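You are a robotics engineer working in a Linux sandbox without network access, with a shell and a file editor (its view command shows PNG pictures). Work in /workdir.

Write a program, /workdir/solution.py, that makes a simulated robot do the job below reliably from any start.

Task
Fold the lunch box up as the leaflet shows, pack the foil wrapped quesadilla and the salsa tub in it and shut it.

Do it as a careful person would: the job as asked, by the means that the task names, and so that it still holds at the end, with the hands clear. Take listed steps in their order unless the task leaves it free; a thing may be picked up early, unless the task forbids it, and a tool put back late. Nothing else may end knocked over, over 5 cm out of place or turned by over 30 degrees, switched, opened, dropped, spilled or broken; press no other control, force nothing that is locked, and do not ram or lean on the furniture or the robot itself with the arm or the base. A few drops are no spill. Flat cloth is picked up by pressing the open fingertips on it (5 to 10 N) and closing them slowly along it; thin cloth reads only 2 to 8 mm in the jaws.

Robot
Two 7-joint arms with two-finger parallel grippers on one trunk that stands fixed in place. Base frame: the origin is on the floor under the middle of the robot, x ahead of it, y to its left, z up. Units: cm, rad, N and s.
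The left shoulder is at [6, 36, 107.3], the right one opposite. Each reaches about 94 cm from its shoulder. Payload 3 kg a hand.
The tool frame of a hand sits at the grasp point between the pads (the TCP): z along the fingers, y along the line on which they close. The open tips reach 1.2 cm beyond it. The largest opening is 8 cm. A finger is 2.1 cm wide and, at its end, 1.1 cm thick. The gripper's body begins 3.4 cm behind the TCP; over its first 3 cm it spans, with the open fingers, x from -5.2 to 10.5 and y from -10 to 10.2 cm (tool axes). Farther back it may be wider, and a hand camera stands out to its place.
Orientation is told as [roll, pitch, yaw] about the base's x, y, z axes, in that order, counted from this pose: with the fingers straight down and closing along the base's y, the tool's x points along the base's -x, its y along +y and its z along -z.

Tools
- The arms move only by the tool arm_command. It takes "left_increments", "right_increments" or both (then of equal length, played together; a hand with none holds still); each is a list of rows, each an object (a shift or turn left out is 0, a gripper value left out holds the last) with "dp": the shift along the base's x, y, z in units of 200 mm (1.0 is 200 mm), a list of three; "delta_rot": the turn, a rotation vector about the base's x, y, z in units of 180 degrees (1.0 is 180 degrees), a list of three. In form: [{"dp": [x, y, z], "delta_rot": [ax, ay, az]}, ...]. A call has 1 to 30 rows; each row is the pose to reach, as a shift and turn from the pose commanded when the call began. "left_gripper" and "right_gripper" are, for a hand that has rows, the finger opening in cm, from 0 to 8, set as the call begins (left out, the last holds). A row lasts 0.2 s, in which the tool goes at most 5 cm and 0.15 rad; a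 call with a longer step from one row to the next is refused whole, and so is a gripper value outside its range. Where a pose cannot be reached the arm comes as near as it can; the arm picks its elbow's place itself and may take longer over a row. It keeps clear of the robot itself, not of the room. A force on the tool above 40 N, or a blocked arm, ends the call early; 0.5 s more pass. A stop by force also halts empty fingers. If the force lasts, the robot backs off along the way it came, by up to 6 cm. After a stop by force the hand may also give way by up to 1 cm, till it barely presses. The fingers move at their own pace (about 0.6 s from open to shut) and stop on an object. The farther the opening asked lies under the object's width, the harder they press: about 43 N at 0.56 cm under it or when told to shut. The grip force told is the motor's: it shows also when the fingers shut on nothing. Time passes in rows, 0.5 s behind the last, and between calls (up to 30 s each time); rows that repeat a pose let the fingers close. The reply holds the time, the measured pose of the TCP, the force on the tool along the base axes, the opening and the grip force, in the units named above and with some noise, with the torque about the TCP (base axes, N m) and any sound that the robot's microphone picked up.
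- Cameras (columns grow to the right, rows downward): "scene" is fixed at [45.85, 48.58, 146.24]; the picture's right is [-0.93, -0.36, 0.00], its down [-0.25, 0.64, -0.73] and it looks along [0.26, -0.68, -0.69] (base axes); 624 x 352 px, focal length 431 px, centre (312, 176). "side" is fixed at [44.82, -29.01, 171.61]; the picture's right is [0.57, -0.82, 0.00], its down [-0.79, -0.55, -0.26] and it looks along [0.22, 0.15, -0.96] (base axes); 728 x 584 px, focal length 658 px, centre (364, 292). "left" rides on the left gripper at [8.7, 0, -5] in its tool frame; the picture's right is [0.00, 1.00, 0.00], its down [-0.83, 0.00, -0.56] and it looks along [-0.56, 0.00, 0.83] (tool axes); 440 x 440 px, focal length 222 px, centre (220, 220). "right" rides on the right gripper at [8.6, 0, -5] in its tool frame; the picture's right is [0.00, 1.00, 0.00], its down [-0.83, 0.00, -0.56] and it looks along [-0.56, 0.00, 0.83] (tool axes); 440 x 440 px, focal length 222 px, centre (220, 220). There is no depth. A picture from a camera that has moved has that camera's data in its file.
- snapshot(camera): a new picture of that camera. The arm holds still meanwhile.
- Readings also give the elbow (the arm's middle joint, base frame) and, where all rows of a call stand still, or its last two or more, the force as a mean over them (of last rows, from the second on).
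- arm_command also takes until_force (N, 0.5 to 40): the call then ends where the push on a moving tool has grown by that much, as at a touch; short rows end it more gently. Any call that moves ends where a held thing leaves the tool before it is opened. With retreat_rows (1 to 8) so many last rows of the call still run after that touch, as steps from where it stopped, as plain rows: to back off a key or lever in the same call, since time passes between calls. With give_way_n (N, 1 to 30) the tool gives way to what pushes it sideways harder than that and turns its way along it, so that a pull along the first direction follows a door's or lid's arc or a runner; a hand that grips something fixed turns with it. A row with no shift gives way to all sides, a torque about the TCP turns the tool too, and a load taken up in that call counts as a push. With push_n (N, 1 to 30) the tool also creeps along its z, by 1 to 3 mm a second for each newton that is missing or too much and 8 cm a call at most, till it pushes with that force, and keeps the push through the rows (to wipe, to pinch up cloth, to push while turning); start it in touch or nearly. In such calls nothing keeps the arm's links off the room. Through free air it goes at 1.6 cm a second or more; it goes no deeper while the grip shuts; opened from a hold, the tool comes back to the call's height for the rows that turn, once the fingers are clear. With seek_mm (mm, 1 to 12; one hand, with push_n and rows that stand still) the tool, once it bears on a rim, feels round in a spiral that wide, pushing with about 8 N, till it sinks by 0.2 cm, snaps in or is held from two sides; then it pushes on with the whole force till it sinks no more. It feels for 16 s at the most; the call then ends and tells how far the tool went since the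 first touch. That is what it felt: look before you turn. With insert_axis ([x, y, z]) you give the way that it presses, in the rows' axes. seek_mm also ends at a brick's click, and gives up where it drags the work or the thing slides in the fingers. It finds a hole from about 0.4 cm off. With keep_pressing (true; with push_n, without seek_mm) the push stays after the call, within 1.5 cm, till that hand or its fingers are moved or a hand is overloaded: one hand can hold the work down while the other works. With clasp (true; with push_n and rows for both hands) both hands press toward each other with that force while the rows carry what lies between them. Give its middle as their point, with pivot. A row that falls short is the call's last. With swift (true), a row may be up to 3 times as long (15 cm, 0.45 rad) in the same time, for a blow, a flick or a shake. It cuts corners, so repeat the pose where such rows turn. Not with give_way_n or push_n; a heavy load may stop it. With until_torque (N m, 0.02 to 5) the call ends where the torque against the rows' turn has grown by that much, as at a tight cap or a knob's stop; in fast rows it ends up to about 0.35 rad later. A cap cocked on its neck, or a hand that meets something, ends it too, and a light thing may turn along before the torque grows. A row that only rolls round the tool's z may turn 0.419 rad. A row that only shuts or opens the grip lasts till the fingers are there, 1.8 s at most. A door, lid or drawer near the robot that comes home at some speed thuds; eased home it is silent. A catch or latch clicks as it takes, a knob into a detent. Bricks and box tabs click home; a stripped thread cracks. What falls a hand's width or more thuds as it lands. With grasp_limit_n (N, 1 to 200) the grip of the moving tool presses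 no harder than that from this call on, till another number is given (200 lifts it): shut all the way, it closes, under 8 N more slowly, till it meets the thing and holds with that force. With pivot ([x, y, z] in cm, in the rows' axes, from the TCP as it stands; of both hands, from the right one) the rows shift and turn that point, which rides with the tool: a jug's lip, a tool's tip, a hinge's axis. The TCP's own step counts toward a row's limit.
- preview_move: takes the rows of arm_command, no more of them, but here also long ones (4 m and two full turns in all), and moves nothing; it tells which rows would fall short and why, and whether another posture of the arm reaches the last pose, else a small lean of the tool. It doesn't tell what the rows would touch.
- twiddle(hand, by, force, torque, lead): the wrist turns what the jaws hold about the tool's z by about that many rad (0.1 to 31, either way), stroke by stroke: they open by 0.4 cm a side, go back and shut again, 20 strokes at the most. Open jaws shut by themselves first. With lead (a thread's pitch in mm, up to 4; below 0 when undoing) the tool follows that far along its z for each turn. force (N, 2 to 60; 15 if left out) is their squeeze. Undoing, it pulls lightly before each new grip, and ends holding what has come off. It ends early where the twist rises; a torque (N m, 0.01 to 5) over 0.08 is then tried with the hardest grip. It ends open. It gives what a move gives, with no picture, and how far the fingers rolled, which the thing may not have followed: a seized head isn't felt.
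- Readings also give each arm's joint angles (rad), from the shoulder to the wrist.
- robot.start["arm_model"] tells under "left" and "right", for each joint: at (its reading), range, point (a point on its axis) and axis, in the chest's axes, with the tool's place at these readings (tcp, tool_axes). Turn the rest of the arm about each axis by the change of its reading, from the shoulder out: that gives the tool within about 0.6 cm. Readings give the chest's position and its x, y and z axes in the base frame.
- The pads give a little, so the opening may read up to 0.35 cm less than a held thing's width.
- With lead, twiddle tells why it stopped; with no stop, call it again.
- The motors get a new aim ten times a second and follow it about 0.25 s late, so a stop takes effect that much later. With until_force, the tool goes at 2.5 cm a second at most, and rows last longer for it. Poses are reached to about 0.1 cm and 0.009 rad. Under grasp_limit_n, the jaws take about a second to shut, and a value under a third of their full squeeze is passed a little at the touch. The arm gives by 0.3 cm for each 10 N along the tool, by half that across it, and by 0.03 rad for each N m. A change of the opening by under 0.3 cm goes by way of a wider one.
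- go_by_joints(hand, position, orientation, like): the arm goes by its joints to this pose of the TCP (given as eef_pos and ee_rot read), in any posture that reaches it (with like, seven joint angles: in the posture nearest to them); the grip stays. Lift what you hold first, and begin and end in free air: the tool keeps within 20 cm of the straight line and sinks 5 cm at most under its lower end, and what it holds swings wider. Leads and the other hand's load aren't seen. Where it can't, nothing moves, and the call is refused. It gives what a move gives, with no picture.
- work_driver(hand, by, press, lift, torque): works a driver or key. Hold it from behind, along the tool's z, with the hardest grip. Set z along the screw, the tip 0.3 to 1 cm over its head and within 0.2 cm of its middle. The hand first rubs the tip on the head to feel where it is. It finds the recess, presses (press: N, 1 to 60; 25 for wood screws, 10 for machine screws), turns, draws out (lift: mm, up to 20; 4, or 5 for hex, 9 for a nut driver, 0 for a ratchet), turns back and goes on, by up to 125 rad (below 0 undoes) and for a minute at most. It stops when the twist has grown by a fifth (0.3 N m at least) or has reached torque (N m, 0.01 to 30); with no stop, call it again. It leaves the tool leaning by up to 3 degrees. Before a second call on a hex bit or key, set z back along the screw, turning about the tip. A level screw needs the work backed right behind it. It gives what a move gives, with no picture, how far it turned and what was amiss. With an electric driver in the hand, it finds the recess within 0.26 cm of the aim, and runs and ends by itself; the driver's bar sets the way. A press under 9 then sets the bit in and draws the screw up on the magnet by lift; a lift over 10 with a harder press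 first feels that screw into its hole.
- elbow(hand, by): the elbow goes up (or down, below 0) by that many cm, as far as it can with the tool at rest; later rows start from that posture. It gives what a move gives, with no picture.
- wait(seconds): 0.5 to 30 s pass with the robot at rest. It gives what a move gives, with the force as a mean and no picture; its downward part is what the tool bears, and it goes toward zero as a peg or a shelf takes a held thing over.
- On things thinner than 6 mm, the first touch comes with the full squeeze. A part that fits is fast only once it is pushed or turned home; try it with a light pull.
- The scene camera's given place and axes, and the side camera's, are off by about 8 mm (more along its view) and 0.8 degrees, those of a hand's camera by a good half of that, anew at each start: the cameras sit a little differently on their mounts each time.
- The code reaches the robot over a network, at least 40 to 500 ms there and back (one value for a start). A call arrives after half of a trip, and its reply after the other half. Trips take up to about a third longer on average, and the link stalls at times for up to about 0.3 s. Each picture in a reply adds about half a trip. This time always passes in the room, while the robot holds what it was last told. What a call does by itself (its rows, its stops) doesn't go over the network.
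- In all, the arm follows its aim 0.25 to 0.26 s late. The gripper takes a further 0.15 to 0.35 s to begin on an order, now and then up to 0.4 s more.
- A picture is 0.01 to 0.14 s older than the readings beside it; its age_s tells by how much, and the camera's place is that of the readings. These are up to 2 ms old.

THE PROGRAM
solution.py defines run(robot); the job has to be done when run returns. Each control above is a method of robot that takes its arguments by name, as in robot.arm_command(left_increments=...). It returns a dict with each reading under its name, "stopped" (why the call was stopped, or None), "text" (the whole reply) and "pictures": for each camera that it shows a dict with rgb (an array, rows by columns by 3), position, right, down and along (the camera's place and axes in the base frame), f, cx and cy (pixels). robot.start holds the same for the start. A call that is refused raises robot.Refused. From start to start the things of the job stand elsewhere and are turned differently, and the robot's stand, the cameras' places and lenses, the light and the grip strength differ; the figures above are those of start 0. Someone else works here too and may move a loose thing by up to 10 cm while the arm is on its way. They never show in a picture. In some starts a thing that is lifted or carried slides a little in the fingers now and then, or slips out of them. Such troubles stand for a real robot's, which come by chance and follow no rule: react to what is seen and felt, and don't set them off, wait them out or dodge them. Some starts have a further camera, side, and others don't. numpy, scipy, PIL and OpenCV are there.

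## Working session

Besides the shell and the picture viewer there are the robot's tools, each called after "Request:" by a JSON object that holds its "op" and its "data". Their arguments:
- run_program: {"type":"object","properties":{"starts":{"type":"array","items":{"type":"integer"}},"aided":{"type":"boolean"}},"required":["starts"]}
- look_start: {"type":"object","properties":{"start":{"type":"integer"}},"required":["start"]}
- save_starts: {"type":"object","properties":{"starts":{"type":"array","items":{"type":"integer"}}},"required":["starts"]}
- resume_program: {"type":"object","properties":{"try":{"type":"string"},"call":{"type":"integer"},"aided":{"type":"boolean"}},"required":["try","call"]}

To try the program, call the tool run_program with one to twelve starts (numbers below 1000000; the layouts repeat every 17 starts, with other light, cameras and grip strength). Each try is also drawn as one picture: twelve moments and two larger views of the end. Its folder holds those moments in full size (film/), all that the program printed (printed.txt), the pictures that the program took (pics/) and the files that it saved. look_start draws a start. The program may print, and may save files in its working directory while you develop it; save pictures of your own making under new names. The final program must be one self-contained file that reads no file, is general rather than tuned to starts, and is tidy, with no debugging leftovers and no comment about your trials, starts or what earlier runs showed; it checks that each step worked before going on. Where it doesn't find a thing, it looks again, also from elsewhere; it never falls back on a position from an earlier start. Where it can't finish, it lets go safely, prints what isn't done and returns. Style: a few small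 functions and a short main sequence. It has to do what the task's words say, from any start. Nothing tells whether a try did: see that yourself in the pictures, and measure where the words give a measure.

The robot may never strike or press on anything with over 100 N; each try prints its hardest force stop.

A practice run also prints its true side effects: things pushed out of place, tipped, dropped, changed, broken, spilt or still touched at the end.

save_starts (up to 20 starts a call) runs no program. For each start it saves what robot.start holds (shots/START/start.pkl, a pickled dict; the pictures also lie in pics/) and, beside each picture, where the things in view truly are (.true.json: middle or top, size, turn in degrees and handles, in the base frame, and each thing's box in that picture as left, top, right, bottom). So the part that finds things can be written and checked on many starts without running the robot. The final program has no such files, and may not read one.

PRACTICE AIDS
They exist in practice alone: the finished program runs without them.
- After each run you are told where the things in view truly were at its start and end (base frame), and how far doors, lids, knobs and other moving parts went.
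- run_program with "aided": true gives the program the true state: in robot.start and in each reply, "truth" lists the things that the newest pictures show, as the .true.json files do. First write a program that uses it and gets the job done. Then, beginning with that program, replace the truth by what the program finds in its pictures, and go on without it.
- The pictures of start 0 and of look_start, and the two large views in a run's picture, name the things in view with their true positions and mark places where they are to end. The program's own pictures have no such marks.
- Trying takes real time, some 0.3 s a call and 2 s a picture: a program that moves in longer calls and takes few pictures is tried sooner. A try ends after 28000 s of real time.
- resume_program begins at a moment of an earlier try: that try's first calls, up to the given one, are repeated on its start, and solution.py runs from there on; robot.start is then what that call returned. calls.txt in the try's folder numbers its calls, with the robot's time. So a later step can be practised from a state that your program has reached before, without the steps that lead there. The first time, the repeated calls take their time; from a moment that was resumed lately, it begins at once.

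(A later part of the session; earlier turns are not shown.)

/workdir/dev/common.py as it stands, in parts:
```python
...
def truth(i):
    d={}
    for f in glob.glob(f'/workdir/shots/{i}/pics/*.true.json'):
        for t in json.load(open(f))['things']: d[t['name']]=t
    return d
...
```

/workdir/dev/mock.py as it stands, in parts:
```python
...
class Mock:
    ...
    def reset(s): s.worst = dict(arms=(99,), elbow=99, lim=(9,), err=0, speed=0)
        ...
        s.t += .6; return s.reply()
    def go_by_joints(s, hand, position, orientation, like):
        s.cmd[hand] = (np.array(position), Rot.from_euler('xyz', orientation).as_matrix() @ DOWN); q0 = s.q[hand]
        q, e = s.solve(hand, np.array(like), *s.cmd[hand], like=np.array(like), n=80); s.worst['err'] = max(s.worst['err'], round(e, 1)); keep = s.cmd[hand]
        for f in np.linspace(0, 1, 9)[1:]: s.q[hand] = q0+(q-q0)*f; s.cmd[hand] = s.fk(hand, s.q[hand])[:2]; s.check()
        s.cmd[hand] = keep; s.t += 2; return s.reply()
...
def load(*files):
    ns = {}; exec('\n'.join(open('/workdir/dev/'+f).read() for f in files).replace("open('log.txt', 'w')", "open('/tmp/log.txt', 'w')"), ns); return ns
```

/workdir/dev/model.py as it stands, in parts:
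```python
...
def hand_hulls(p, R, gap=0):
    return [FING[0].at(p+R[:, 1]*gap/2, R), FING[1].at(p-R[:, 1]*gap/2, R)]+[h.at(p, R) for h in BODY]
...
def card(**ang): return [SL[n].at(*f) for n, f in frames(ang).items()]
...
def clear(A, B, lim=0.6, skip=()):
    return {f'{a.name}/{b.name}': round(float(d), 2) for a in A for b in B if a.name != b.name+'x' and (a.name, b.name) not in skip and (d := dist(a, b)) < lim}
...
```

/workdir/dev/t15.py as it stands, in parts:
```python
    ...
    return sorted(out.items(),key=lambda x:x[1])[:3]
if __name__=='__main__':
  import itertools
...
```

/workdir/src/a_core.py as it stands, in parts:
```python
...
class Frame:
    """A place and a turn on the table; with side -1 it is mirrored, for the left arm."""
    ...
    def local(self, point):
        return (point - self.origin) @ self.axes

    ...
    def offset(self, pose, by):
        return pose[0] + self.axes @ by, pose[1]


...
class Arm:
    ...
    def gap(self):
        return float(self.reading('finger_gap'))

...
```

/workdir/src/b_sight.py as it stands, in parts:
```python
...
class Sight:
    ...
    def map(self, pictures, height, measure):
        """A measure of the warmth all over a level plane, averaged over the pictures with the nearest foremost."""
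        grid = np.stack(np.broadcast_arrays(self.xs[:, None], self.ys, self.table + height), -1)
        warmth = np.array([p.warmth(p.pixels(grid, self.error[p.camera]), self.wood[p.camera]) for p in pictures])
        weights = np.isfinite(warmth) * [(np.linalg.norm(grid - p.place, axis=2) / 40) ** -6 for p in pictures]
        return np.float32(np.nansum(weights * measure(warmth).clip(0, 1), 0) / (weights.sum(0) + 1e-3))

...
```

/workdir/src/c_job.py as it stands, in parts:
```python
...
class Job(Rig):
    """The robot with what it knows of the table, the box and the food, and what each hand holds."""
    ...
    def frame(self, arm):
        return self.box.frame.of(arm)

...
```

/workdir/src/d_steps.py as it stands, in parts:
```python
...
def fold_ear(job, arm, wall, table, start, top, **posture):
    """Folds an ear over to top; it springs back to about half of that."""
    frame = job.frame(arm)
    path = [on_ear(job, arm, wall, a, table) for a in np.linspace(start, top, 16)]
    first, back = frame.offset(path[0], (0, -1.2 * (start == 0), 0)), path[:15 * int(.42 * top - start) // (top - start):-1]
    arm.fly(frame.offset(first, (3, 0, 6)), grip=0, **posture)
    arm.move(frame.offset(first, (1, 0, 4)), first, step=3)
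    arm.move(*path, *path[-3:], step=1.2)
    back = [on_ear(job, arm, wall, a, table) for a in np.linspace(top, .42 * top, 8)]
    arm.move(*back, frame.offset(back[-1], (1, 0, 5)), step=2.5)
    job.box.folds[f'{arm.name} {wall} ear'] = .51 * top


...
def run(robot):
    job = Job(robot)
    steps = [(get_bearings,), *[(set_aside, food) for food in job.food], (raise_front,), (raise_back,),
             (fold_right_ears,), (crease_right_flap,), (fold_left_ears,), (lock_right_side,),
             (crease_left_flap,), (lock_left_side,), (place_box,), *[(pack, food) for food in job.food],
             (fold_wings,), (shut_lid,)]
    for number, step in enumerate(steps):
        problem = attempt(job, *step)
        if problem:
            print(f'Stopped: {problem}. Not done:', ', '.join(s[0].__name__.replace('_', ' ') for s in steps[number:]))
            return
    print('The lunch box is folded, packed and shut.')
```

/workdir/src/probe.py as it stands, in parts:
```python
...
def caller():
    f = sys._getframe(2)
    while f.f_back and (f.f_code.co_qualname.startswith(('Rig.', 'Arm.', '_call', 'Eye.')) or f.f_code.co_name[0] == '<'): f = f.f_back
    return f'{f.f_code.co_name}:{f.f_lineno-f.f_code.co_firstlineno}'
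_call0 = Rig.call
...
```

```bash
cd /workdir && cat dev/v.py dev/v1.py src/x1.py lg.sh dev/common.py; ls runs | tail -20; nproc; free -g
```

```text
import pickle, glob, time, sys
from PIL import Image
exec(open('/workdir/src/a_core.py').read()+open('/workdir/src/b_sight.py').read())
np.set_printoptions(precision=2, suppress=True, linewidth=200)
def looks(d): return [pickle.load(open(f,'rb')) for f in sorted(glob.glob(f'/workdir/runs/{d}/look*.pkl'))]
def pic(L): p=Picture(L['picture'],L['camera']); p.rgb=L['picture']['rgb']; return p
NAMES={'front':'front wall','back':'back wall','lid':'lid','tuck':'tuck flap',**{f'{s} {a}':f'{s} {b}' for s in('left','right') for a,b in (('side','outer wall'),('rim','wall top'),('inner','inner wall'),('front ear','front ear'),('back ear','back ear'),('wing','lid wing'))}}
def truefolds(T): return {'floor':0.,**{k:T.get('lunch box '+v,{}).get('now',0.) for k,v in NAMES.items()}}
def trueframe(T,n='lunch box'): t=T[n]; return Frame([*t['centre'][:2],74.],t['yaw'])
def overlay(S,things,p,k=2,dots=True):
    im=cv2.resize(p.rgb,None,fx=k,fy=k,interpolation=cv2.INTER_CUBIC)
    for t in things:
        C=t.corners(t.frame,t.folds); s,tg,n=S.edges(C,p,3)
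        for c in C: cv2.polylines(im,[np.int32(16*((p.pixels(c[1],S.error[p.camera]).clip(-2000,2000)+.5)*k-.5))],True,(0,90,255),1,cv2.LINE_AA,4)
        at=p.pixels(on_edges(C,s),S.error[p.camera]); q=at+s[:,3:]*(tg-(at*s[:,3:]).sum(1))[:,None]
        if dots:
            for x in q: cv2.circle(im,tuple(map(int,((x+.5)*k-.5)*16)),16,(255,0,0),-1,cv2.LINE_AA,4)
    return im
exec(open('/workdir/dev/v.py').read())
ims=[]; maps=[]
for d in ('084_start13','084_start10'):
    Ls=looks(d); P=[pic(L) for L in Ls]; T=Ls[-1]['truth']; S=Sight(); S.learn_wood(P); t0=time.time()
    box=Thing('box',lunch_box()); sc,box.frame=S.search(box,P,range(0,360,4)); t1=time.time()
    print(d,S.wood,sc,box.frame.origin,wrap(box.frame.yaw),T['lunch box']['centre'],T['lunch box']['yaw'],t1-t0)
    q=S.fit(box,P,calibrate=True); print(q,box.frame.origin,wrap(box.frame.yaw),S.error,time.time()-t1)
    for n,sh,yaws in (('salsa tub',TUB,[0]),('foil wrapped quesadilla',QUESADILLA,range(0,360,10))):
        t=Thing(n,sh); sc,t.frame=S.search(t,P,yaws,box.corners(box.frame,box.folds)); print(n,sc,t.frame.origin,wrap(t.frame.yaw),end=' '); q=S.fit(t,P,reaches=(6,4,3)); print(q,t.frame.origin,wrap(t.frame.yaw),T[n]['centre'],T[n]['yaw'],T[n].get('size'))
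    U,V=np.meshgrid(np.arange(-21,21,.04),np.arange(27,-12,-.04)); G=box.frame.point(np.dstack([U,V,U*0+.3])); acc=0; w=0
    for p in P:
        px=np.float32(p.pixels(G,S.error[p.camera])); ok=np.isfinite(p.warmth(px,0))/np.linalg.norm(G-p.place,axis=2)**6*1e9
        acc=acc+cv2.remap(np.float32(p.rgb),px[...,0],px[...,1],cv2.INTER_CUBIC)*ok[...,None]; w=w+ok[...,None]
    im=np.uint8(np.clip(acc/(w+1e-9),0,255)).copy()
    for n,(_,_,_,o,_) in box.panels.items(): cv2.polylines(im,[np.int32(16*(np.array(o)*[1,-1]+[21,27])*25)],True,(0,90,255),1,cv2.LINE_AA,4)
    ims.append(im); print(S.table_sides(P)); maps.append(np.hstack([S.map(P,0,lambda w:1.5-2.5*abs(w-1)),S.map(P,1.9,lambda w:1.5-2*w)]))
Image.fromarray(ims[0]).save('/tmp/a.png')
Image.fromarray(cv2.resize(np.uint8(np.vstack(maps)*255),None,fx=1.6,fy=1.6)).save('/tmp/b.png')
def run(robot):
    rig = Rig(robot); L, R = rig.arms; W = Frame((50, -10, 74), -90)
    view = lambda arm, a: W.of(arm).pose((19, 0, 28), hand(a))
    for arm in rig.arms: arm.fly(view(arm, 270))
    for a in (200, 270, 360, 450):
        rig.play({arm: [view(arm, a)] for arm in rig.arms})
        for arm in rig.arms: rig.call('snapshot', camera=arm.name)
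    rig.play({L: [view(L, 300)], R: [W.pose((28, -6, 30), hand(360))]})
    for newtons in (9, 6, 12):
        B = truebox(); c = B.point((0, 4, 0)); turn = np.clip(wrap(-90-B.yaw), -100, 100); goal = np.array([56, -8, 74.])
        if abs(turn) < 25: turn = 60
        P = lambda f, w: (c+(goal-c)*f+Z*(w+1.2), hand(125+turn*(f-.5)))
        try:
            L.fly(P(0, 4), 8, 8); L.move(P(0, .7), step=2); L.stay(6, push_n=newtons); w = L.aim[0][2]-75.2
            L.move(*[P(f, w) for f in np.linspace(0, 1, 8)[1:]], step=1, turn=.06)
        except Failed: pass
        say('asked', turn, goal-c, 'got', wrap(truebox().yaw-B.yaw), truebox().point((0, 4, 0))-c)
        L.shift(Z, step=.3); L.shift(Z*10)
#!/bin/bash
cd /workdir; d=$(ls -d runs/* | tail -${1:-1}); for x in $d; do echo $x; sed -E 's/ [LR](BE|FE|IW|OW|WT)=(8[7-9]|9[0-3])\??//g' $x/log.txt | cut -c1-250; done
import pickle,json,glob,numpy as np,cv2
from PIL import Image
def load(i): return pickle.load(open(f'/workdir/shots/{i}/start.pkl','rb'))
def truth(i):
    d={}
    for f in glob.glob(f'/workdir/shots/{i}/pics/*.true.json'):
        for t in json.load(open(f))['things']: d[t['name']]=t
    return d
def proj(p,P):
    d=np.asarray(P,float)-p['position']
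    z=d@p['along']
    return np.stack([p['cx']+p['f']*(d@p['right'])/z,p['cy']+p['f']*(d@p['down'])/z],-1)
def ortho(p,x0,x1,y0,y1,s,z=74.0):
    # image: up = +x, left = +y
    xs=np.arange(x1,x0,-1/s); ys=np.arange(y1,y0,-1/s)
    X,Y=np.meshgrid(xs,ys,indexing='ij')
    uv=proj(p,np.stack([X,Y,np.full_like(X,z)],-1)).astype(np.float32)
    return cv2.remap(p['rgb'],uv[...,0]-.5,uv[...,1]-.5,cv2.INTER_LINEAR)
069_start14
070_start14
071_start14
072_start14
073_start14
074_start14
075_start14
076_start14
077_start14
078_start14
079_start14
080_start14
081_start14
082_start14
083_start10
083_start13
083_start15
083_start9
084_start10
084_start13
2
               total        used        free      shared  buff/cache   available
Mem:               3           0           3           0           0           3
Swap:              0           0           0
```

View /workdir/start0/pics/000_side.png

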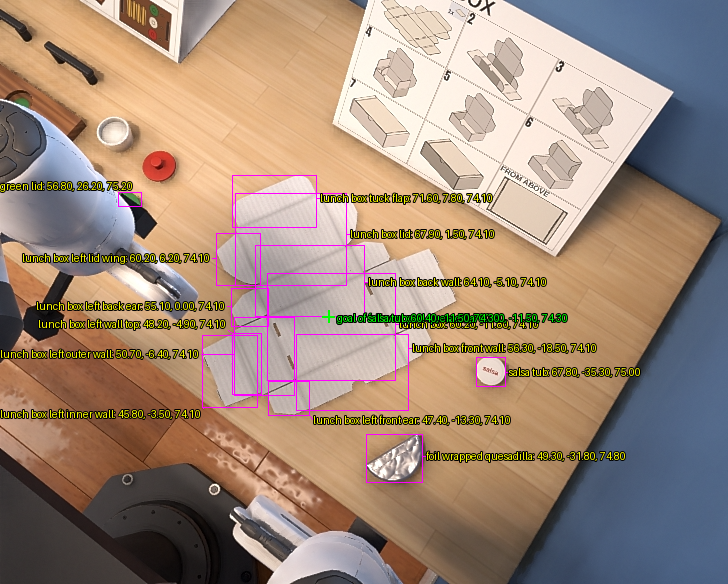

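```bash
cd /workdir && cat dev/e13.py dev/e14.py dev/e17.py dev/e19.py dev/e20.py dev/e22.py dev/e24.py; python3 -c "
import json
t=json.load(open('shots/0/pics/000_side.true.json')) if False else None
import glob
for f in glob.glob('shots/0/pics/*.true.json'):
    for t in json.load(open(f))['things']:
        if not t['name'].startswith('lunch box '): print(f[-16:],{k:v for k,v in t.items() if k!='box'})
" | cut -c1-260 | sort -k2 | uniq -f1 | head -20
```

```text
def run(robot):
    g = Rig(robot)
    try:
        place(g, Box((32.2, -9), -90)); g.log('placed')
        B = front_up(g); tip_floor(g, B)
        B = truebox(g); pin(g, 'left', B, inward=-5); g.log('pinned', B=B)
        lid_over(g, B); unpin(g, 'left'); T = Box((50, -10), -90); to_work(g, T)
        B = truebox(g); pin(g, 'left', B); g.log('pinned', B=B); ears(g, 'right', B, inward=6); unpin(g, 'left'); g.log('ears')
    except Halt: say([l for l in g.r['text'].split('\n') if 'lean' in l])
def run(robot):
    g = Rig(robot)
    try:
        unpin(g, 'left'); B = Box((50, -10), -90); to_work(g, B); M = B.side(-1)
        front_ear(g, 'right', B, 2); back_ear(g, 'right', B)
        hand_over(g, 'right', 'left', M, -1)
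        front_ear(g, 'left', M, -10); back_ear(g, 'left', M); g.log('ears done')
        side_up(g, 'left', 'right', M, -10); roll_over(g, 'left', M)
    except Halt: say([l for l in g.r['text'].split('\n') if 'lean' in l])
def run(robot):
    g = Rig(robot)
    try:
        g.log('start'); B = Box((50, -10), -90); M = B.side(-1)
        flap_lift(g, 'right', 'left', B, 2, grip_at(B, 78)); g.move(left=grip_at(B, 72), turn=.07)
        flap_over(g, 'right', B); g.move(left=grip_at(B, 80), turn=.07)
        W = lambda a, d=2.2: wall_grip(M, -3.6, a, depth=d, lean=-2)
        hand_to(g, 'right', 'left', lambda d: W(80, d), -1)
        front_ear(g, 'left', M, -10); back_ear(g, 'left', M)
        g.move(right=W(90), turn=.05); g.log('ears done', B=M)
        clamp_walls(g, 'left', M, -4); let_go(g, 'right'); g.log('let go', B=B); B = truebox(g)
        flap_up(g, 'right', B, 2); roll_over(g, 'right', B)
    except Halt: say([l for l in g.r['text'].split('\n') if 'lean' in l])
def snd(g, tag):
    s = [l for l in g.r['text'].split('\n') if not l.startswith(('left', 'right', 'time_s', 'chest', 'stops so'))]
    t = g.truth; B = truebox(g)
    say(tag, B.local(g.meas('right')[0]), B.R.T @ g.force('right'), 'L', g.force('left')[2], 'g', g.r['right_finger_gap'], 'gf', g.r['right_grasp_force'], [t['lunch box '+n]['now'] for n in ('right outer wall', 'right wall top', 'right inner wall', 'front wall', 'back wall')], ' '.join(s)[:200])
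def run(robot):
    g = Rig(robot)
    try:
        B = truebox(g)
        g.move(right=[g.cmd['right']]*2, grip=1.4); sync(g, 'right'); sync(g, 'left')
        g.move(left=[g.cmd['left']]*3, grip=5.8, push_n=3, insert_axis=DN); snd(g, 'closer')
        for top in (90.5, 89, 86):
            g.move(right=[g.cmd['right']]*2, grip=1.4); sync(g, 'right')
            shift(g, 'right', Z*1); exact(g, 'right', truebox(g).pose((8, -1, 1.15), hand(270, 0, 0)), step=.3)
            for i in range(8):
                if g.truth['lunch box front wall']['now'] < top: break
                shift(g, 'left', Z*.1, step=.1); snd(g, 'clamp up')
            g.move(right=[g.cmd['right']]*3, grip=.85); snd(g, 'pinch')
            g.move(right=[g.cmd['right']]*12, push_n=28); snd(g, 'push')
        g.move(right=[g.cmd['right']]*3, grip=3); snd(g, 'open')
    except Halt: say([l for l in g.r['text'].split('\n') if 'lean' in l])
def run(robot):
    g = Rig(robot)
    try:
        B = truebox(g); M = B.side(-1); g.log('start', B=B)
        shift(g, 'right', Z*7); shift(g, 'left', M.R @ [7, 0, 1.5]); shift(g, 'left', M.R @ [3, 0, 8]); g.log('free', B=B)
        take(g, 'right', lambda d: holder(M, 88, d), -4); g.log('held', B=M)
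        T = Box((54, -17), -90, k=-1); g.move(right=[off(M, holder(M, 88), Z*.3), off(T, holder(T, 88), Z*.3), holder(T, 88)], step=2); M = T; g.log('carried', B=M)
        ear_over(g, 'left', M, 1, 85, 35, 163, (1, -.3)); ear_over(g, 'left', M, -1, 87, 55, 168, -10)
        flap_lift(g, 'left', 'right', M, -10, holder(M, 88)); flap_over(g, 'left', M, 88)
        roll_in(g, 'left', M, -4); let_go(g, 'right', 9); click(g, 'left', M)
    except Halt: say([l for l in g.r['text'].split('\n') if 'lean' in l])
def run(robot):
    g = Rig(robot)
    try:
        g.truth.setdefault('foil wrapped quesadilla', dict(centre=[40.9, -37.6, 74.8], yaw=-6)); g.truth.setdefault('salsa tub', dict(centre=[52, -32.6, 75], yaw=0))
        M = truebox(g).side(-1); B = Box((48, -3), -90); g.log('start', B=M)
        p, R = g.cmd['left']; d = B.o-M.o; g.move(left=[(p+Z*1.3, R), (p+d+Z*1.3, R), (p+d+Z*.7, R)], step=2.5); let_go(g, 'left', 8); g.log('moved', B=B)
        g.move(left=(np.array([48, 22, 98.]), R)); B = truebox(g); M = B.side(-1)
        pack(g, 'right'); B = truebox(g); M = B.side(-1); say([(n, B.local(g.truth[n]['centre']), g.truth[n]['yaw']) for n in ('salsa tub', 'foil wrapped quesadilla')])
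        shift(g, 'right', [0, -4, 6]); hold_flap(g, 'left', B, -5); wing(g, 'right', B, 0); let_go(g, 'left', 5, 4)
        shift(g, 'left', [0, 18, 0]); wing(g, 'left', M, -4); wing_free(g, 'right', B); tuck(g, 'right', B, 0)
        wing_free(g, 'left', M); pin_wall(g, 'left', M); shut(g, 'right', B)
        shift(g, 'left', Z*1.5, step=.5); shift(g, 'left', [0, 8, 8]); g.log('end', B=B)
    except Halt: say([l for l in g.r['text'].split('\n') if 'lean' in l])
def run(robot):
    g = Rig(robot)
    try:
        B = truebox(g); M = B.side(-1); h = 'right'
        for A in ((76,), (80, 84), (88,), (90,), (91.5,), (93,)):
            g.move(**{h: [vee(B, a, *key(a, SHUTTING)) for a in A]}, step=1.2, soft=True); g.log(f'lid {A[-1]} '+heard(g), B=B)
        shift(g, h, Z*2, step=.5); shift(g, h, Z*8); g.log('released', B=B)
        sync(g, 'left'); shift(g, 'left', Z*1.5, step=.5); shift(g, 'left', [0, 8, 8]); g.log('end', B=B)
        g.r = robot.wait(seconds=10); g.note(g.r); g.log('waited', B=B); g.snap('right')
    except Halt: say([l for l in g.r['text'].split('\n') if 'lean' in l])
0_left.true.json {'name': 'foil wrapped quesadilla', 'centre': [49.3, -31.8, 74.8], 'size': [8.8, 4.7, 1.7], 'yaw': 155.0, 'tilt': 0, 'foot_top_z': [74.0, 75.7]}
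0_left.true.json {'name': 'green lid', 'centre': [56.8, 26.2, 75.2], 'size': [5.4, 5.4, 2.5], 'yaw': 90.0, 'tilt': 0, 'foot_top_z': [74.0, 76.5]}
0_left.true.json {'name': 'lunch box', 'centre': [60.2, -11.8, 74.1], 'size': [16.6, 10.5, 0.3], 'yaw': -30.0, 'tilt': 0, 'foot_top_z': [74.0, 74.3]}
0_left.true.json {'name': 'salsa tub', 'centre': [67.8, -35.3, 75.0], 'size': [4.2, 4.2, 2.0], 'yaw': -77.0, 'tilt': 0, 'foot_top_z': [74.0, 76.0]}
0_left.true.json {'name': 'white lid', 'centre': [48.0, 26.2, 75.2], 'size': [5.4, 5.4, 2.5], 'yaw': 90.0, 'tilt': 0, 'foot_top_z': [74.0, 76.5]}
```

```bash
cd /workdir && python3 - <<'E'
import re
s=open('src/d_steps.py').read()
s=s.replace("""    first, back = frame.offset(path[0], (0, -1.2 * (start == 0), 0)), path[:15 * int(.42 * top - start) // (top - start):-1]
""","""    first = frame.offset(path[0], (0, -1.2 * (start == 0), 0))
""")
open('src/d_steps.py','w').write(s)
E
cat > dev/m2.py <<'E'
"""mock run of src/: usage m2.py START [first step] [last step]"""
import sys, os, time; sys.path.insert(0,'/workdir/dev')
import mock as MK, model as MD, common
os.makedirs('/tmp/mk',exist_ok=True); os.chdir('/tmp/mk')
exec(''.join(open('/workdir/src/'+f).read() for f in ('a_core.py','b_sight.py','c_job.py','d_steps.py')))
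np.set_printoptions(precision=1, suppress=True, linewidth=200)
EDGES=[40,40,30,35,40,40,30,25,30,30,35,40,30,40,25,40,25]
AB={'front':'FW','back':'BW','lid':'LID','tuck':'TF',**{f'{s} {a}':s[0].upper()+b for s in('left','right') for a,b in (('side','OW'),('rim','WT'),('inner','IW'),('front ear','FE'),('back ear','BE'),('wing','LW'))}}
def check(ok, problem):
    if not ok and ('short' in str(problem)): print('   CHECK', problem)
def where():
    f = sys._getframe(1); out=[]
    while f:
        n=f.f_code.co_qualname
        if f.f_code.co_filename=='<string>' and not n.startswith(('Rig.','Arm.')) and '<' not in n and n not in('attempt','run'): out.append(f'{f.f_code.co_name}:{f.f_lineno-f.f_code.co_firstlineno}')
        f=f.f_back
    return '<'.join(out[:2])
REPORT={}
def setup(st, hulls=True):
    global m, job, T, RIGHT
    m=MK.Mock(st); T=common.truth(st); RIGHT={26.2:-53,21.2:-58,16.2:-63}.get(T.get('white lid',{}).get('centre',[0,26.2])[1],-53)
    job=Job(m); REPORT.clear()
    tf=lambda n: Frame([*T[n]['centre'][:2],74.],T[n]['yaw'])
    def find_box(p, *a, **k):
        if job.box.frame is None: job.box.frame=tf('lunch box')
    def find_food(food,p):
        if food.frame is None: food.frame=tf('salsa tub' if 'tub' in food.name else 'foil wrapped quesadilla')
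    job.find_box, job.find_food = find_box, find_food
    S=job.sight; S.fit=lambda *a,**k:1; S.learn_wood=lambda p:0; S.table_sides=lambda p:(EDGES[st%17],RIGHT)
    S.map=lambda *a: np.float32((S.xs[:,None]>EDGES[st%17])&(S.xs[:,None]<EDGES[st%17]+34)&(S.ys>RIGHT))
    class FixedTable(type(S)):
        table=property(lambda s:74.,lambda s,v:None)
    S.__class__=FixedTable
    call=job.call
    def logged(control, **a):
        global W, CTRL
        W=where(); CTRL=control; m.reset(); r=call(control, **a); w=m.worst; R=REPORT.setdefault(W,{})
        for k,v,bad in (('arms',w['arms'],w['arms'][0]<3.8),('ymin',(w['elbow'],),w['elbow']<RIGHT+2),('lim',w['lim'],w['lim'][0]<.1),('err',(-w['err'],),w['err']>.3),('speed',(-w['speed'],),w['speed']>.45)):
            if bad: R[k]=min(R.get(k,v),v)
        job.ncalls=getattr(job,'ncalls',0)+1
        return r
    job.call=logged
    def hook(s):
        if not job.box.frame or not hulls: return
        B=job.box.frame; R=REPORT.setdefault(W,{}); H={}
        for h in s.q:
            p,r=s.cmd[h]; H[h]=MD.hand_hulls(B.local(p), B.axes.T@r, s.gap[h])
        def put(d,pre):
            for k,v in d.items(): R[pre+k]=min(R.get(pre+k,9),round(v,1))
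        put(MD.clear(H['left'],H['right'],.6),'LR ')
        key=tuple(job.box.folds.values())
        if hook.key!=key: hook.key=key; hook.card=MD.card(**{AB[k]:v for k,v in job.box.folds.items() if k in AB})
        for h in H:
            if np.linalg.norm(s.cmd[h][0]-hook.last.get(h,0))<.05 and CTRL!='go_by_joints': continue
            hook.last[h]=s.cmd[h][0]
            put(MD.clear(H[h] if CTRL=='go_by_joints' else H[h][2:],hook.card,1.5 if CTRL=='go_by_joints' else .2),h[0]+('J ' if CTRL=='go_by_joints' else ' '))
            if s.cmd[h][0][0]>job.edge+3 if job.edge else 0: put(MD.low(H[h][2:],.4),h[0]+' low ')
    hook.key=None; hook.last={}; m.hook=hook
    return job
def steps(job):
    src=open('/workdir/src/d_steps.py').read(); i=src.index('    steps = ['); j=src.index('    for number')
    ns={**globals(),'job':job}; exec('if 1:\n'+src[i:j],ns); return ns['steps']
def show():
    for w,R in REPORT.items():
        if R: print('   ',w,' '.join(f"{k}={' '.join(map(str,v)) if isinstance(v,tuple) else v};" for k,v in R.items()))
    REPORT.clear()
if __name__=='__main__':
    first,last=[int(a) for a in sys.argv[2:4]] or (0,99)
    for st in map(int,sys.argv[1].split(',')):
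        job=setup(st); hk=m.hook
        for i,(f,*a) in enumerate(steps(job)):
            if i>last: break
            m.hook=hk if i>=first else None; n,t=getattr(job,'ncalls',0),m.t; f(job,*a)
            if i>=first and job.ncalls>n: print(st,i,f.__name__,job.ncalls-n,'calls',round(m.t-t),'s'); show()
            REPORT.clear()
        print('total',job.ncalls,round(m.t))
E
time python3 dev/m2.py 14
```

```text
14 0 get_bearings 21 calls 28 s
    survey:5<get_bearings:2 ymin=-51.7;
14 1 set_aside 14 calls 15 s
    set_aside:15 ymin=-53.0;
    put:3<set_aside:16 ymin=-53.0;
    put:4<set_aside:16 ymin=-53.0;
    put:6<set_aside:16 ymin=-53.0;
    set_aside:17 ymin=-53.0;
14 2 set_aside 15 calls 16 s
    pick:11<set_aside:13 ymin=-53.0;
    set_aside:15 ymin=-53.0; lim=0.06 r 4;
    put:3<set_aside:16 ymin=-53.0;
    put:4<set_aside:16 ymin=-53.0;
    put:6<set_aside:16 ymin=-53.0; lim=0.07 r 4;
    set_aside:17 ymin=-53.0; lim=0.05 r 4;
14 3 raise_front 47 calls 72 s
    bring_to_edge:3<raise_front:3 ymin=-54.3; lim=0.07 r 4;
    lift_front:9<raise_front:4 ymin=-54.3;
    lift_front:10<raise_front:4 ymin=-54.3; speed=-0.53;
14 4 raise_back 22 calls 34 s
    raise_back:11 lim=0.04 l 1; speed=-0.86;
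    stand_on:1<raise_back:12 lim=0.01 l 1;
    stand_on:2<raise_back:12 lim=0.0 l 1;
    raise_back:14 lim=0.0 l 1; lJ f+/LIW=-0.1; lJ f-/LIW=-0.1;
    raise_back:15 lJ f+/LIW=-0.1; lJ f-/LIW=-0.1; lim=0.0 l 1;
    raise_back:16 lim=0.0 l 1;
    raise_back:17 lim=0.0 l 1;
    raise_back:19 lim=0.0 l 1;
    raise_back:20 lim=0.0 l 1;
    lift_off:1<raise_back:21 lim=0.01 l 1;
14 5 fold_right_ears 33 calls 56 s
    look:3<hold_box:21 lJ f+/FW=-0.1; lJ f+/LFE=0.5; lJ f-/FW=-0.1; lJ f-/LFE=0.5; lJ body/FW=1.2; lJ body/LFE=0.9;
    start_back_ear:4<fold_right_ears:4 lJ f+/FW=-0.1; lJ f+/LFE=0.5; lJ f-/FW=-0.1; lJ f-/LFE=0.5; lJ body/FW=1.2; lJ body/LFE=0.9;
    fold_ear:5<fold_right_ears:5 lJ f+/FW=-0.1; lJ f+/LFE=0.5; lJ f-/FW=-0.1; lJ f-/LFE=0.5; lJ body/FW=1.2; lJ body/LFE=0.9;
    look:3<fold_right_ears:6 ymin=-53.9; lJ f+/FW=-0.1; lJ f+/LFE=0.5; lJ f-/FW=-0.1; lJ f-/LFE=0.5; lJ body/FW=1.2; lJ body/LFE=0.9;
    fold_ear:5<fold_right_ears:7 lJ f+/FW=-0.1; lJ f+/LFE=0.5; lJ f-/FW=-0.1; lJ f-/LFE=0.5; lJ body/FW=1.2; lJ body/LFE=0.9; lim=0.04 r 6;
    fold_ear:6<fold_right_ears:7 lim=0.01 r 6;
    fold_ear:7<fold_right_ears:7 lim=0.0 r 6;
    fold_ear:9<fold_right_ears:7 lim=0.01 r 6;
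14 6 crease_right_flap 32 calls 43 s
    hold_box:8<crease_right_flap:1 ymin=-58.7; speed=-0.66;
    hold_box:15<crease_right_flap:1 speed=-0.57;
    look:3<hold_box:21 lJ f+/FW=-0.1; lJ f+/LFE=0.5; lJ f-/FW=-0.1; lJ f-/LFE=0.5; lJ body/FW=1.2; lJ body/LFE=0.9;
    crease_flap:13<crease_right_flap:2 lim=0.07 l 6;
    crease_flap:14<crease_right_flap:2 lJ f+/FW=1.1; lJ f-/FW=1.1; lim=0.07 l 6;
    crease_flap:15<crease_right_flap:2 lim=0.07 l 6;
    crease_flap:17<crease_right_flap:2 lim=0.07 l 6;
    crease_flap:20<crease_right_flap:2 lim=0.03 l 6;
    crease_flap:22<crease_right_flap:2 lim=0.03 l 6;
    crease_flap:23<crease_right_flap:2 lim=0.09 l 6;
    look:3<crease_flap:24 ymin=-55.9; lJ f+/FW=-0.1; lJ f+/LFE=0.5; lJ f-/FW=-0.1; lJ f-/LFE=0.5; lJ body/FW=1.2; lJ body/LFE=0.9;
14 7 fold_left_ears 29 calls 43 s
    hold_box:8<fold_left_ears:2 lim=0.0 l 6; speed=-0.5;
    look:3<hold_box:21 rJ f+/FW=-0.1; rJ f-/FW=-0.1;
    start_back_ear:4<fold_left_ears:4 rJ f+/FW=-0.1; rJ f-/FW=-0.1;
    start_back_ear:6<fold_left_ears:4 LR body/bbox=-1.2; LR body/body=-0.9; LR body/l7=-0.2; arms=-2.1 hand l7; lim=0.0 l 6;
    fold_ear:5<fold_left_ears:5 rJ f+/FW=-0.1; rJ f-/FW=-0.1;
    fold_ear:7<fold_left_ears:5 arms=3.6 hand l7;
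    fold_ear:9<fold_left_ears:5 arms=3.6 hand l7;
14 8 lock_right_side 61 calls 81 s
    look:3<hold_box:5 speed=-0.62;
    look:3<hold_box:21 rJ f+/FW=-0.1; rJ f-/FW=-0.1;
    lock_right_side:8 rJ f+/FW=-0.9; rJ f-/FW=0.3; lJ f-/LLW=1.1;
    lock_right_side:10 l body/LLW=-0.0;
    look:3<lock_right_side:13 lJ f+/LFE=0.1; lJ f-/BW=0.2; lJ f-/LID=0.4; lJ f-/LBE=0.1; lJ f-/LLW=-0.1; lJ body/LBE=0.9; lJ body/LLW=-0.0; lJ bbox/LBE=1.5;
    roll_in:11<lock_right_side:16 lJ f+/LFE=0.4; lJ f-/BW=-0.1; lJ f-/LID=-0.1; lJ f-/LBE=0.0; lJ f-/LLW=-0.3; lJ body/LBE=1.4; lJ body/LLW=0.2;
    roll_in:13<lock_right_side:16 r body/RIW=-0.7;
    roll_in:14<lock_right_side:16 r body/RIW=-1.6;
    lock_right_side:18 l body/LLW=-0.2;
    click_home:4<lock_right_side:20 r body/RIW=-2.1;
    click_home:11<lock_right_side:20 r body/RIW=-1.1;
14 9 crease_left_flap 41 calls 64 s
    hold_box:9<crease_left_flap:2 rJ body/TF=-1.3; rJ body/LID=-0.2; rJ body/RLW=-0.2;
    look:3<hold_box:21 rJ f+/FW=-0.1; rJ f+/ROW=1.0; rJ f+/RWT=0.6; rJ f+/RIW=0.6; rJ f+/RFE=0.8; rJ f-/FW=-0.1; rJ f-/ROW=1.0; rJ f-/RWT=0.6; rJ f-/RIW=0.6; rJ f-/RFE=0.8; rJ body/FW=1.0; rJ body/BW=1.3; rJ body/LID=0.7; rJ body/ROW=0.7; rJ body/RWT=0.6; rJ body/RIW=0.9; rJ body/RFE=0.9; rJ body/RBE=1.2; rJ body/RLW=0.7;
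    fold_ear:5<crease_left_flap:3 rJ f+/FW=-0.1; rJ f+/ROW=1.0; rJ f+/RWT=0.6; rJ f+/RIW=0.6; rJ f+/RFE=0.8; rJ f-/FW=-0.1; rJ f-/ROW=1.0; rJ f-/RWT=0.6; rJ f-/RIW=0.6; rJ f-/RFE=0.8; rJ body/FW=1.0; rJ body/BW=1.3; rJ body/LID=0.7; rJ body/ROW=0.7; rJ body/RWT=0.6; rJ body/RIW=0.9; rJ body/RFE=0.9; rJ body/RBE=1.2; rJ body/RLW=0.7; lJ f+/LLW=1.3; lJ f-/LLW=1.0;
    fold_ear:7<crease_left_flap:3 l bbox/LLW=-0.2; l bbox/LID=-0.1;
    fold_ear:5<crease_left_flap:4 rJ f+/FW=-0.1; rJ f+/ROW=1.0; rJ f+/RWT=0.6; rJ f+/RIW=0.6; rJ f+/RFE=0.8; rJ f-/FW=-0.1; rJ f-/ROW=1.0; rJ f-/RWT=0.6; rJ f-/RIW=0.6; rJ f-/RFE=0.8; rJ body/FW=1.0; rJ body/BW=1.3; rJ body/LID=0.7; rJ body/ROW=0.7; rJ body/RWT=0.6; rJ body/RIW=0.9; rJ body/RFE=0.9; rJ body/RBE=1.2; rJ body/RLW=0.7;
    crease_flap:14<crease_left_flap:5 rJ f+/FW=1.5; rJ f-/FW=1.5; rJ body/LID=0.9; rJ body/TF=1.1; rJ body/RLW=0.8;
    crease_flap:22<crease_left_flap:5 l body/LLW=0.1;
    look:3<crease_flap:24 rJ f+/FW=-0.1; rJ f+/ROW=1.0; rJ f+/RWT=0.6; rJ f+/RIW=0.6; rJ f+/RFE=0.8; rJ f-/FW=-0.1; rJ f-/ROW=1.0; rJ f-/RWT=0.6; rJ f-/RIW=0.6; rJ f-/RFE=0.8; rJ body/FW=1.0; rJ body/BW=1.3; rJ body/LID=0.7; rJ body/ROW=0.7; rJ body/RWT=0.6; rJ body/RIW=0.9; rJ body/RFE=0.9; rJ body/RBE=1.2; rJ body/RLW=0.7;
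14 10 lock_left_side 48 calls 62 s
    hold_box:9<lock_left_side:1 rJ body/TF=-1.0; rJ body/LID=-0.0; rJ body/RLW=-0.1;
    look:3<hold_box:21 rJ f+/FW=-0.1; rJ f+/ROW=1.0; rJ f+/RWT=0.6; rJ f+/RIW=0.6; rJ f+/RFE=0.8; rJ f-/FW=-0.1; rJ f-/ROW=1.0; rJ f-/RWT=0.6; rJ f-/RIW=0.6; rJ f-/RFE=0.8; rJ body/FW=1.0; rJ body/BW=1.3; rJ body/LID=0.7; rJ body/ROW=0.7; rJ body/RWT=0.6; rJ body/RIW=0.9; rJ body/RFE=0.9; rJ body/RBE=1.2; rJ body/RLW=0.7;
    roll_in:11<lock_left_side:3 rJ f+/FW=-0.1; rJ f+/ROW=1.0; rJ f+/RWT=0.6; rJ f+/RIW=0.6; rJ f+/RFE=0.8; rJ f-/FW=-0.1; rJ f-/ROW=1.0; rJ f-/RWT=0.6; rJ f-/RIW=0.6; rJ f-/RFE=0.8; rJ body/FW=1.0; rJ body/BW=1.3; rJ body/LID=0.7; rJ body/ROW=0.7; rJ body/RWT=0.6; rJ body/RIW=0.9; rJ body/RFE=0.9; rJ body/RBE=1.2; rJ body/RLW=0.7;
    roll_in:13<lock_left_side:3 l body/LIW=-0.7;
    roll_in:14<lock_left_side:3 l body/LIW=-1.6;
    click_home:4<lock_left_side:5 l body/LIW=-2.1;
    click_home:11<lock_left_side:5 l body/LIW=-1.1;
14 11 place_box 22 calls 27 s
    look:3<hold_box:5 arms=2.9 hand fork; rJ body/RLW=1.1;
    hold_box:9<place_box:3 lJ body/TF=-0.8; lJ body/LID=0.3; lJ body/LLW=0.3;
    hold_box:15<place_box:3 l body/LID=-1.0; l body/TF=-0.0; l cam/LWT=-1.0; l cam/LIW=-0.8; l cam/LFE=-1.0; l cam/LBE=0.1; l cam/LOW=-0.9; l stalk/LWT=-0.0; l body/LLW=-0.9;
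    look:3<hold_box:21 lJ f+/FW=-0.1; lJ f+/LOW=1.0; lJ f+/LWT=0.6; lJ f+/LIW=0.6; lJ f+/LFE=0.8; lJ f-/FW=-0.1; lJ f-/LOW=1.0; lJ f-/LWT=0.6; lJ f-/LIW=0.6; lJ f-/LFE=0.8; lJ body/FW=1.0; lJ body/BW=1.3; lJ body/LID=0.7; lJ body/LOW=0.7; lJ body/LWT=0.6; lJ body/LIW=0.9; lJ body/LFE=0.9; lJ body/LBE=1.2; lJ body/LLW=0.7;
14 12 pack 15 calls 18 s
    pick:11<pack:2 ymin=-53.0;
    pick:15<pack:2 ymin=-53.0;
    pick:16<pack:2 ymin=-53.0;
    pick:17<pack:2 ymin=-53.0;
    pick:20<pack:2 ymin=-53.0;
14 13 pack 16 calls 19 s
    pick:11<pack:2 ymin=-53.0; lim=0.05 r 4;
    pick:15<pack:2 ymin=-53.0; lim=0.06 r 4;
    pick:16<pack:2 ymin=-53.0;
    pick:17<pack:2 ymin=-53.0;
    pick:20<pack:2 ymin=-53.0; lim=0.05 r 4;
14 14 fold_wings 23 calls 36 s
    fold_wing:5<fold_wings:7 lJ f+/LID=1.1; lJ f+/TF=0.0; lJ f-/LID=1.1; lJ f-/TF=-0.3; lJ body/TF=1.4;
    fold_wing:6<fold_wings:7 r body/RLW=-1.4;
    fold_wing:7<fold_wings:7 r body/RLW=-1.8; r bbox/RLW=-0.4;
    fold_wing:5<fold_wings:10 rJ f+/LID=-0.2; rJ f+/TF=1.5; rJ f+/RLW=0.1; rJ f-/LID=-0.1; rJ f-/TF=1.5; rJ f-/RLW=-0.2; rJ body/LID=1.1; rJ body/TF=1.3; rJ body/RLW=0.9;
    fold_wing:6<fold_wings:10 l body/LLW=-1.4;
    fold_wing:7<fold_wings:10 l body/LLW=-1.8; l bbox/LLW=-0.4;
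14 15 shut_lid 22 calls 31 s
    look:3<shut_lid:3 lJ f+/LID=-0.1; lJ f+/TF=1.5; lJ f+/LLW=-0.2; lJ f-/LID=-0.2; lJ f-/TF=1.5; lJ f-/LLW=0.1; lJ body/LID=1.1; lJ body/TF=1.3; lJ body/LLW=0.9;
    shut_lid:6 lJ f+/LID=-0.1; lJ f+/TF=1.5; lJ f+/LLW=-0.2; lJ f-/LID=-0.2; lJ f-/TF=1.5; lJ f-/LLW=0.1; lJ body/LID=1.1; lJ body/TF=1.3; lJ body/LLW=0.9;
    shut_lid:7 r body/TF=-1.6; r bbox/TF=-0.1;
    shut_lid:18 r body/TF=-2.7; r body/LID=-1.5;
    lift_off:1<shut_lid:19 r body/LID=-1.5; r body/TF=-2.6;
    lift_off:3<shut_lid:19 r body/LID=-0.2; r body/TF=-0.4;
total 461 644
real	0m39.385s
user	0m38.757s
sys	0m0.396s
```

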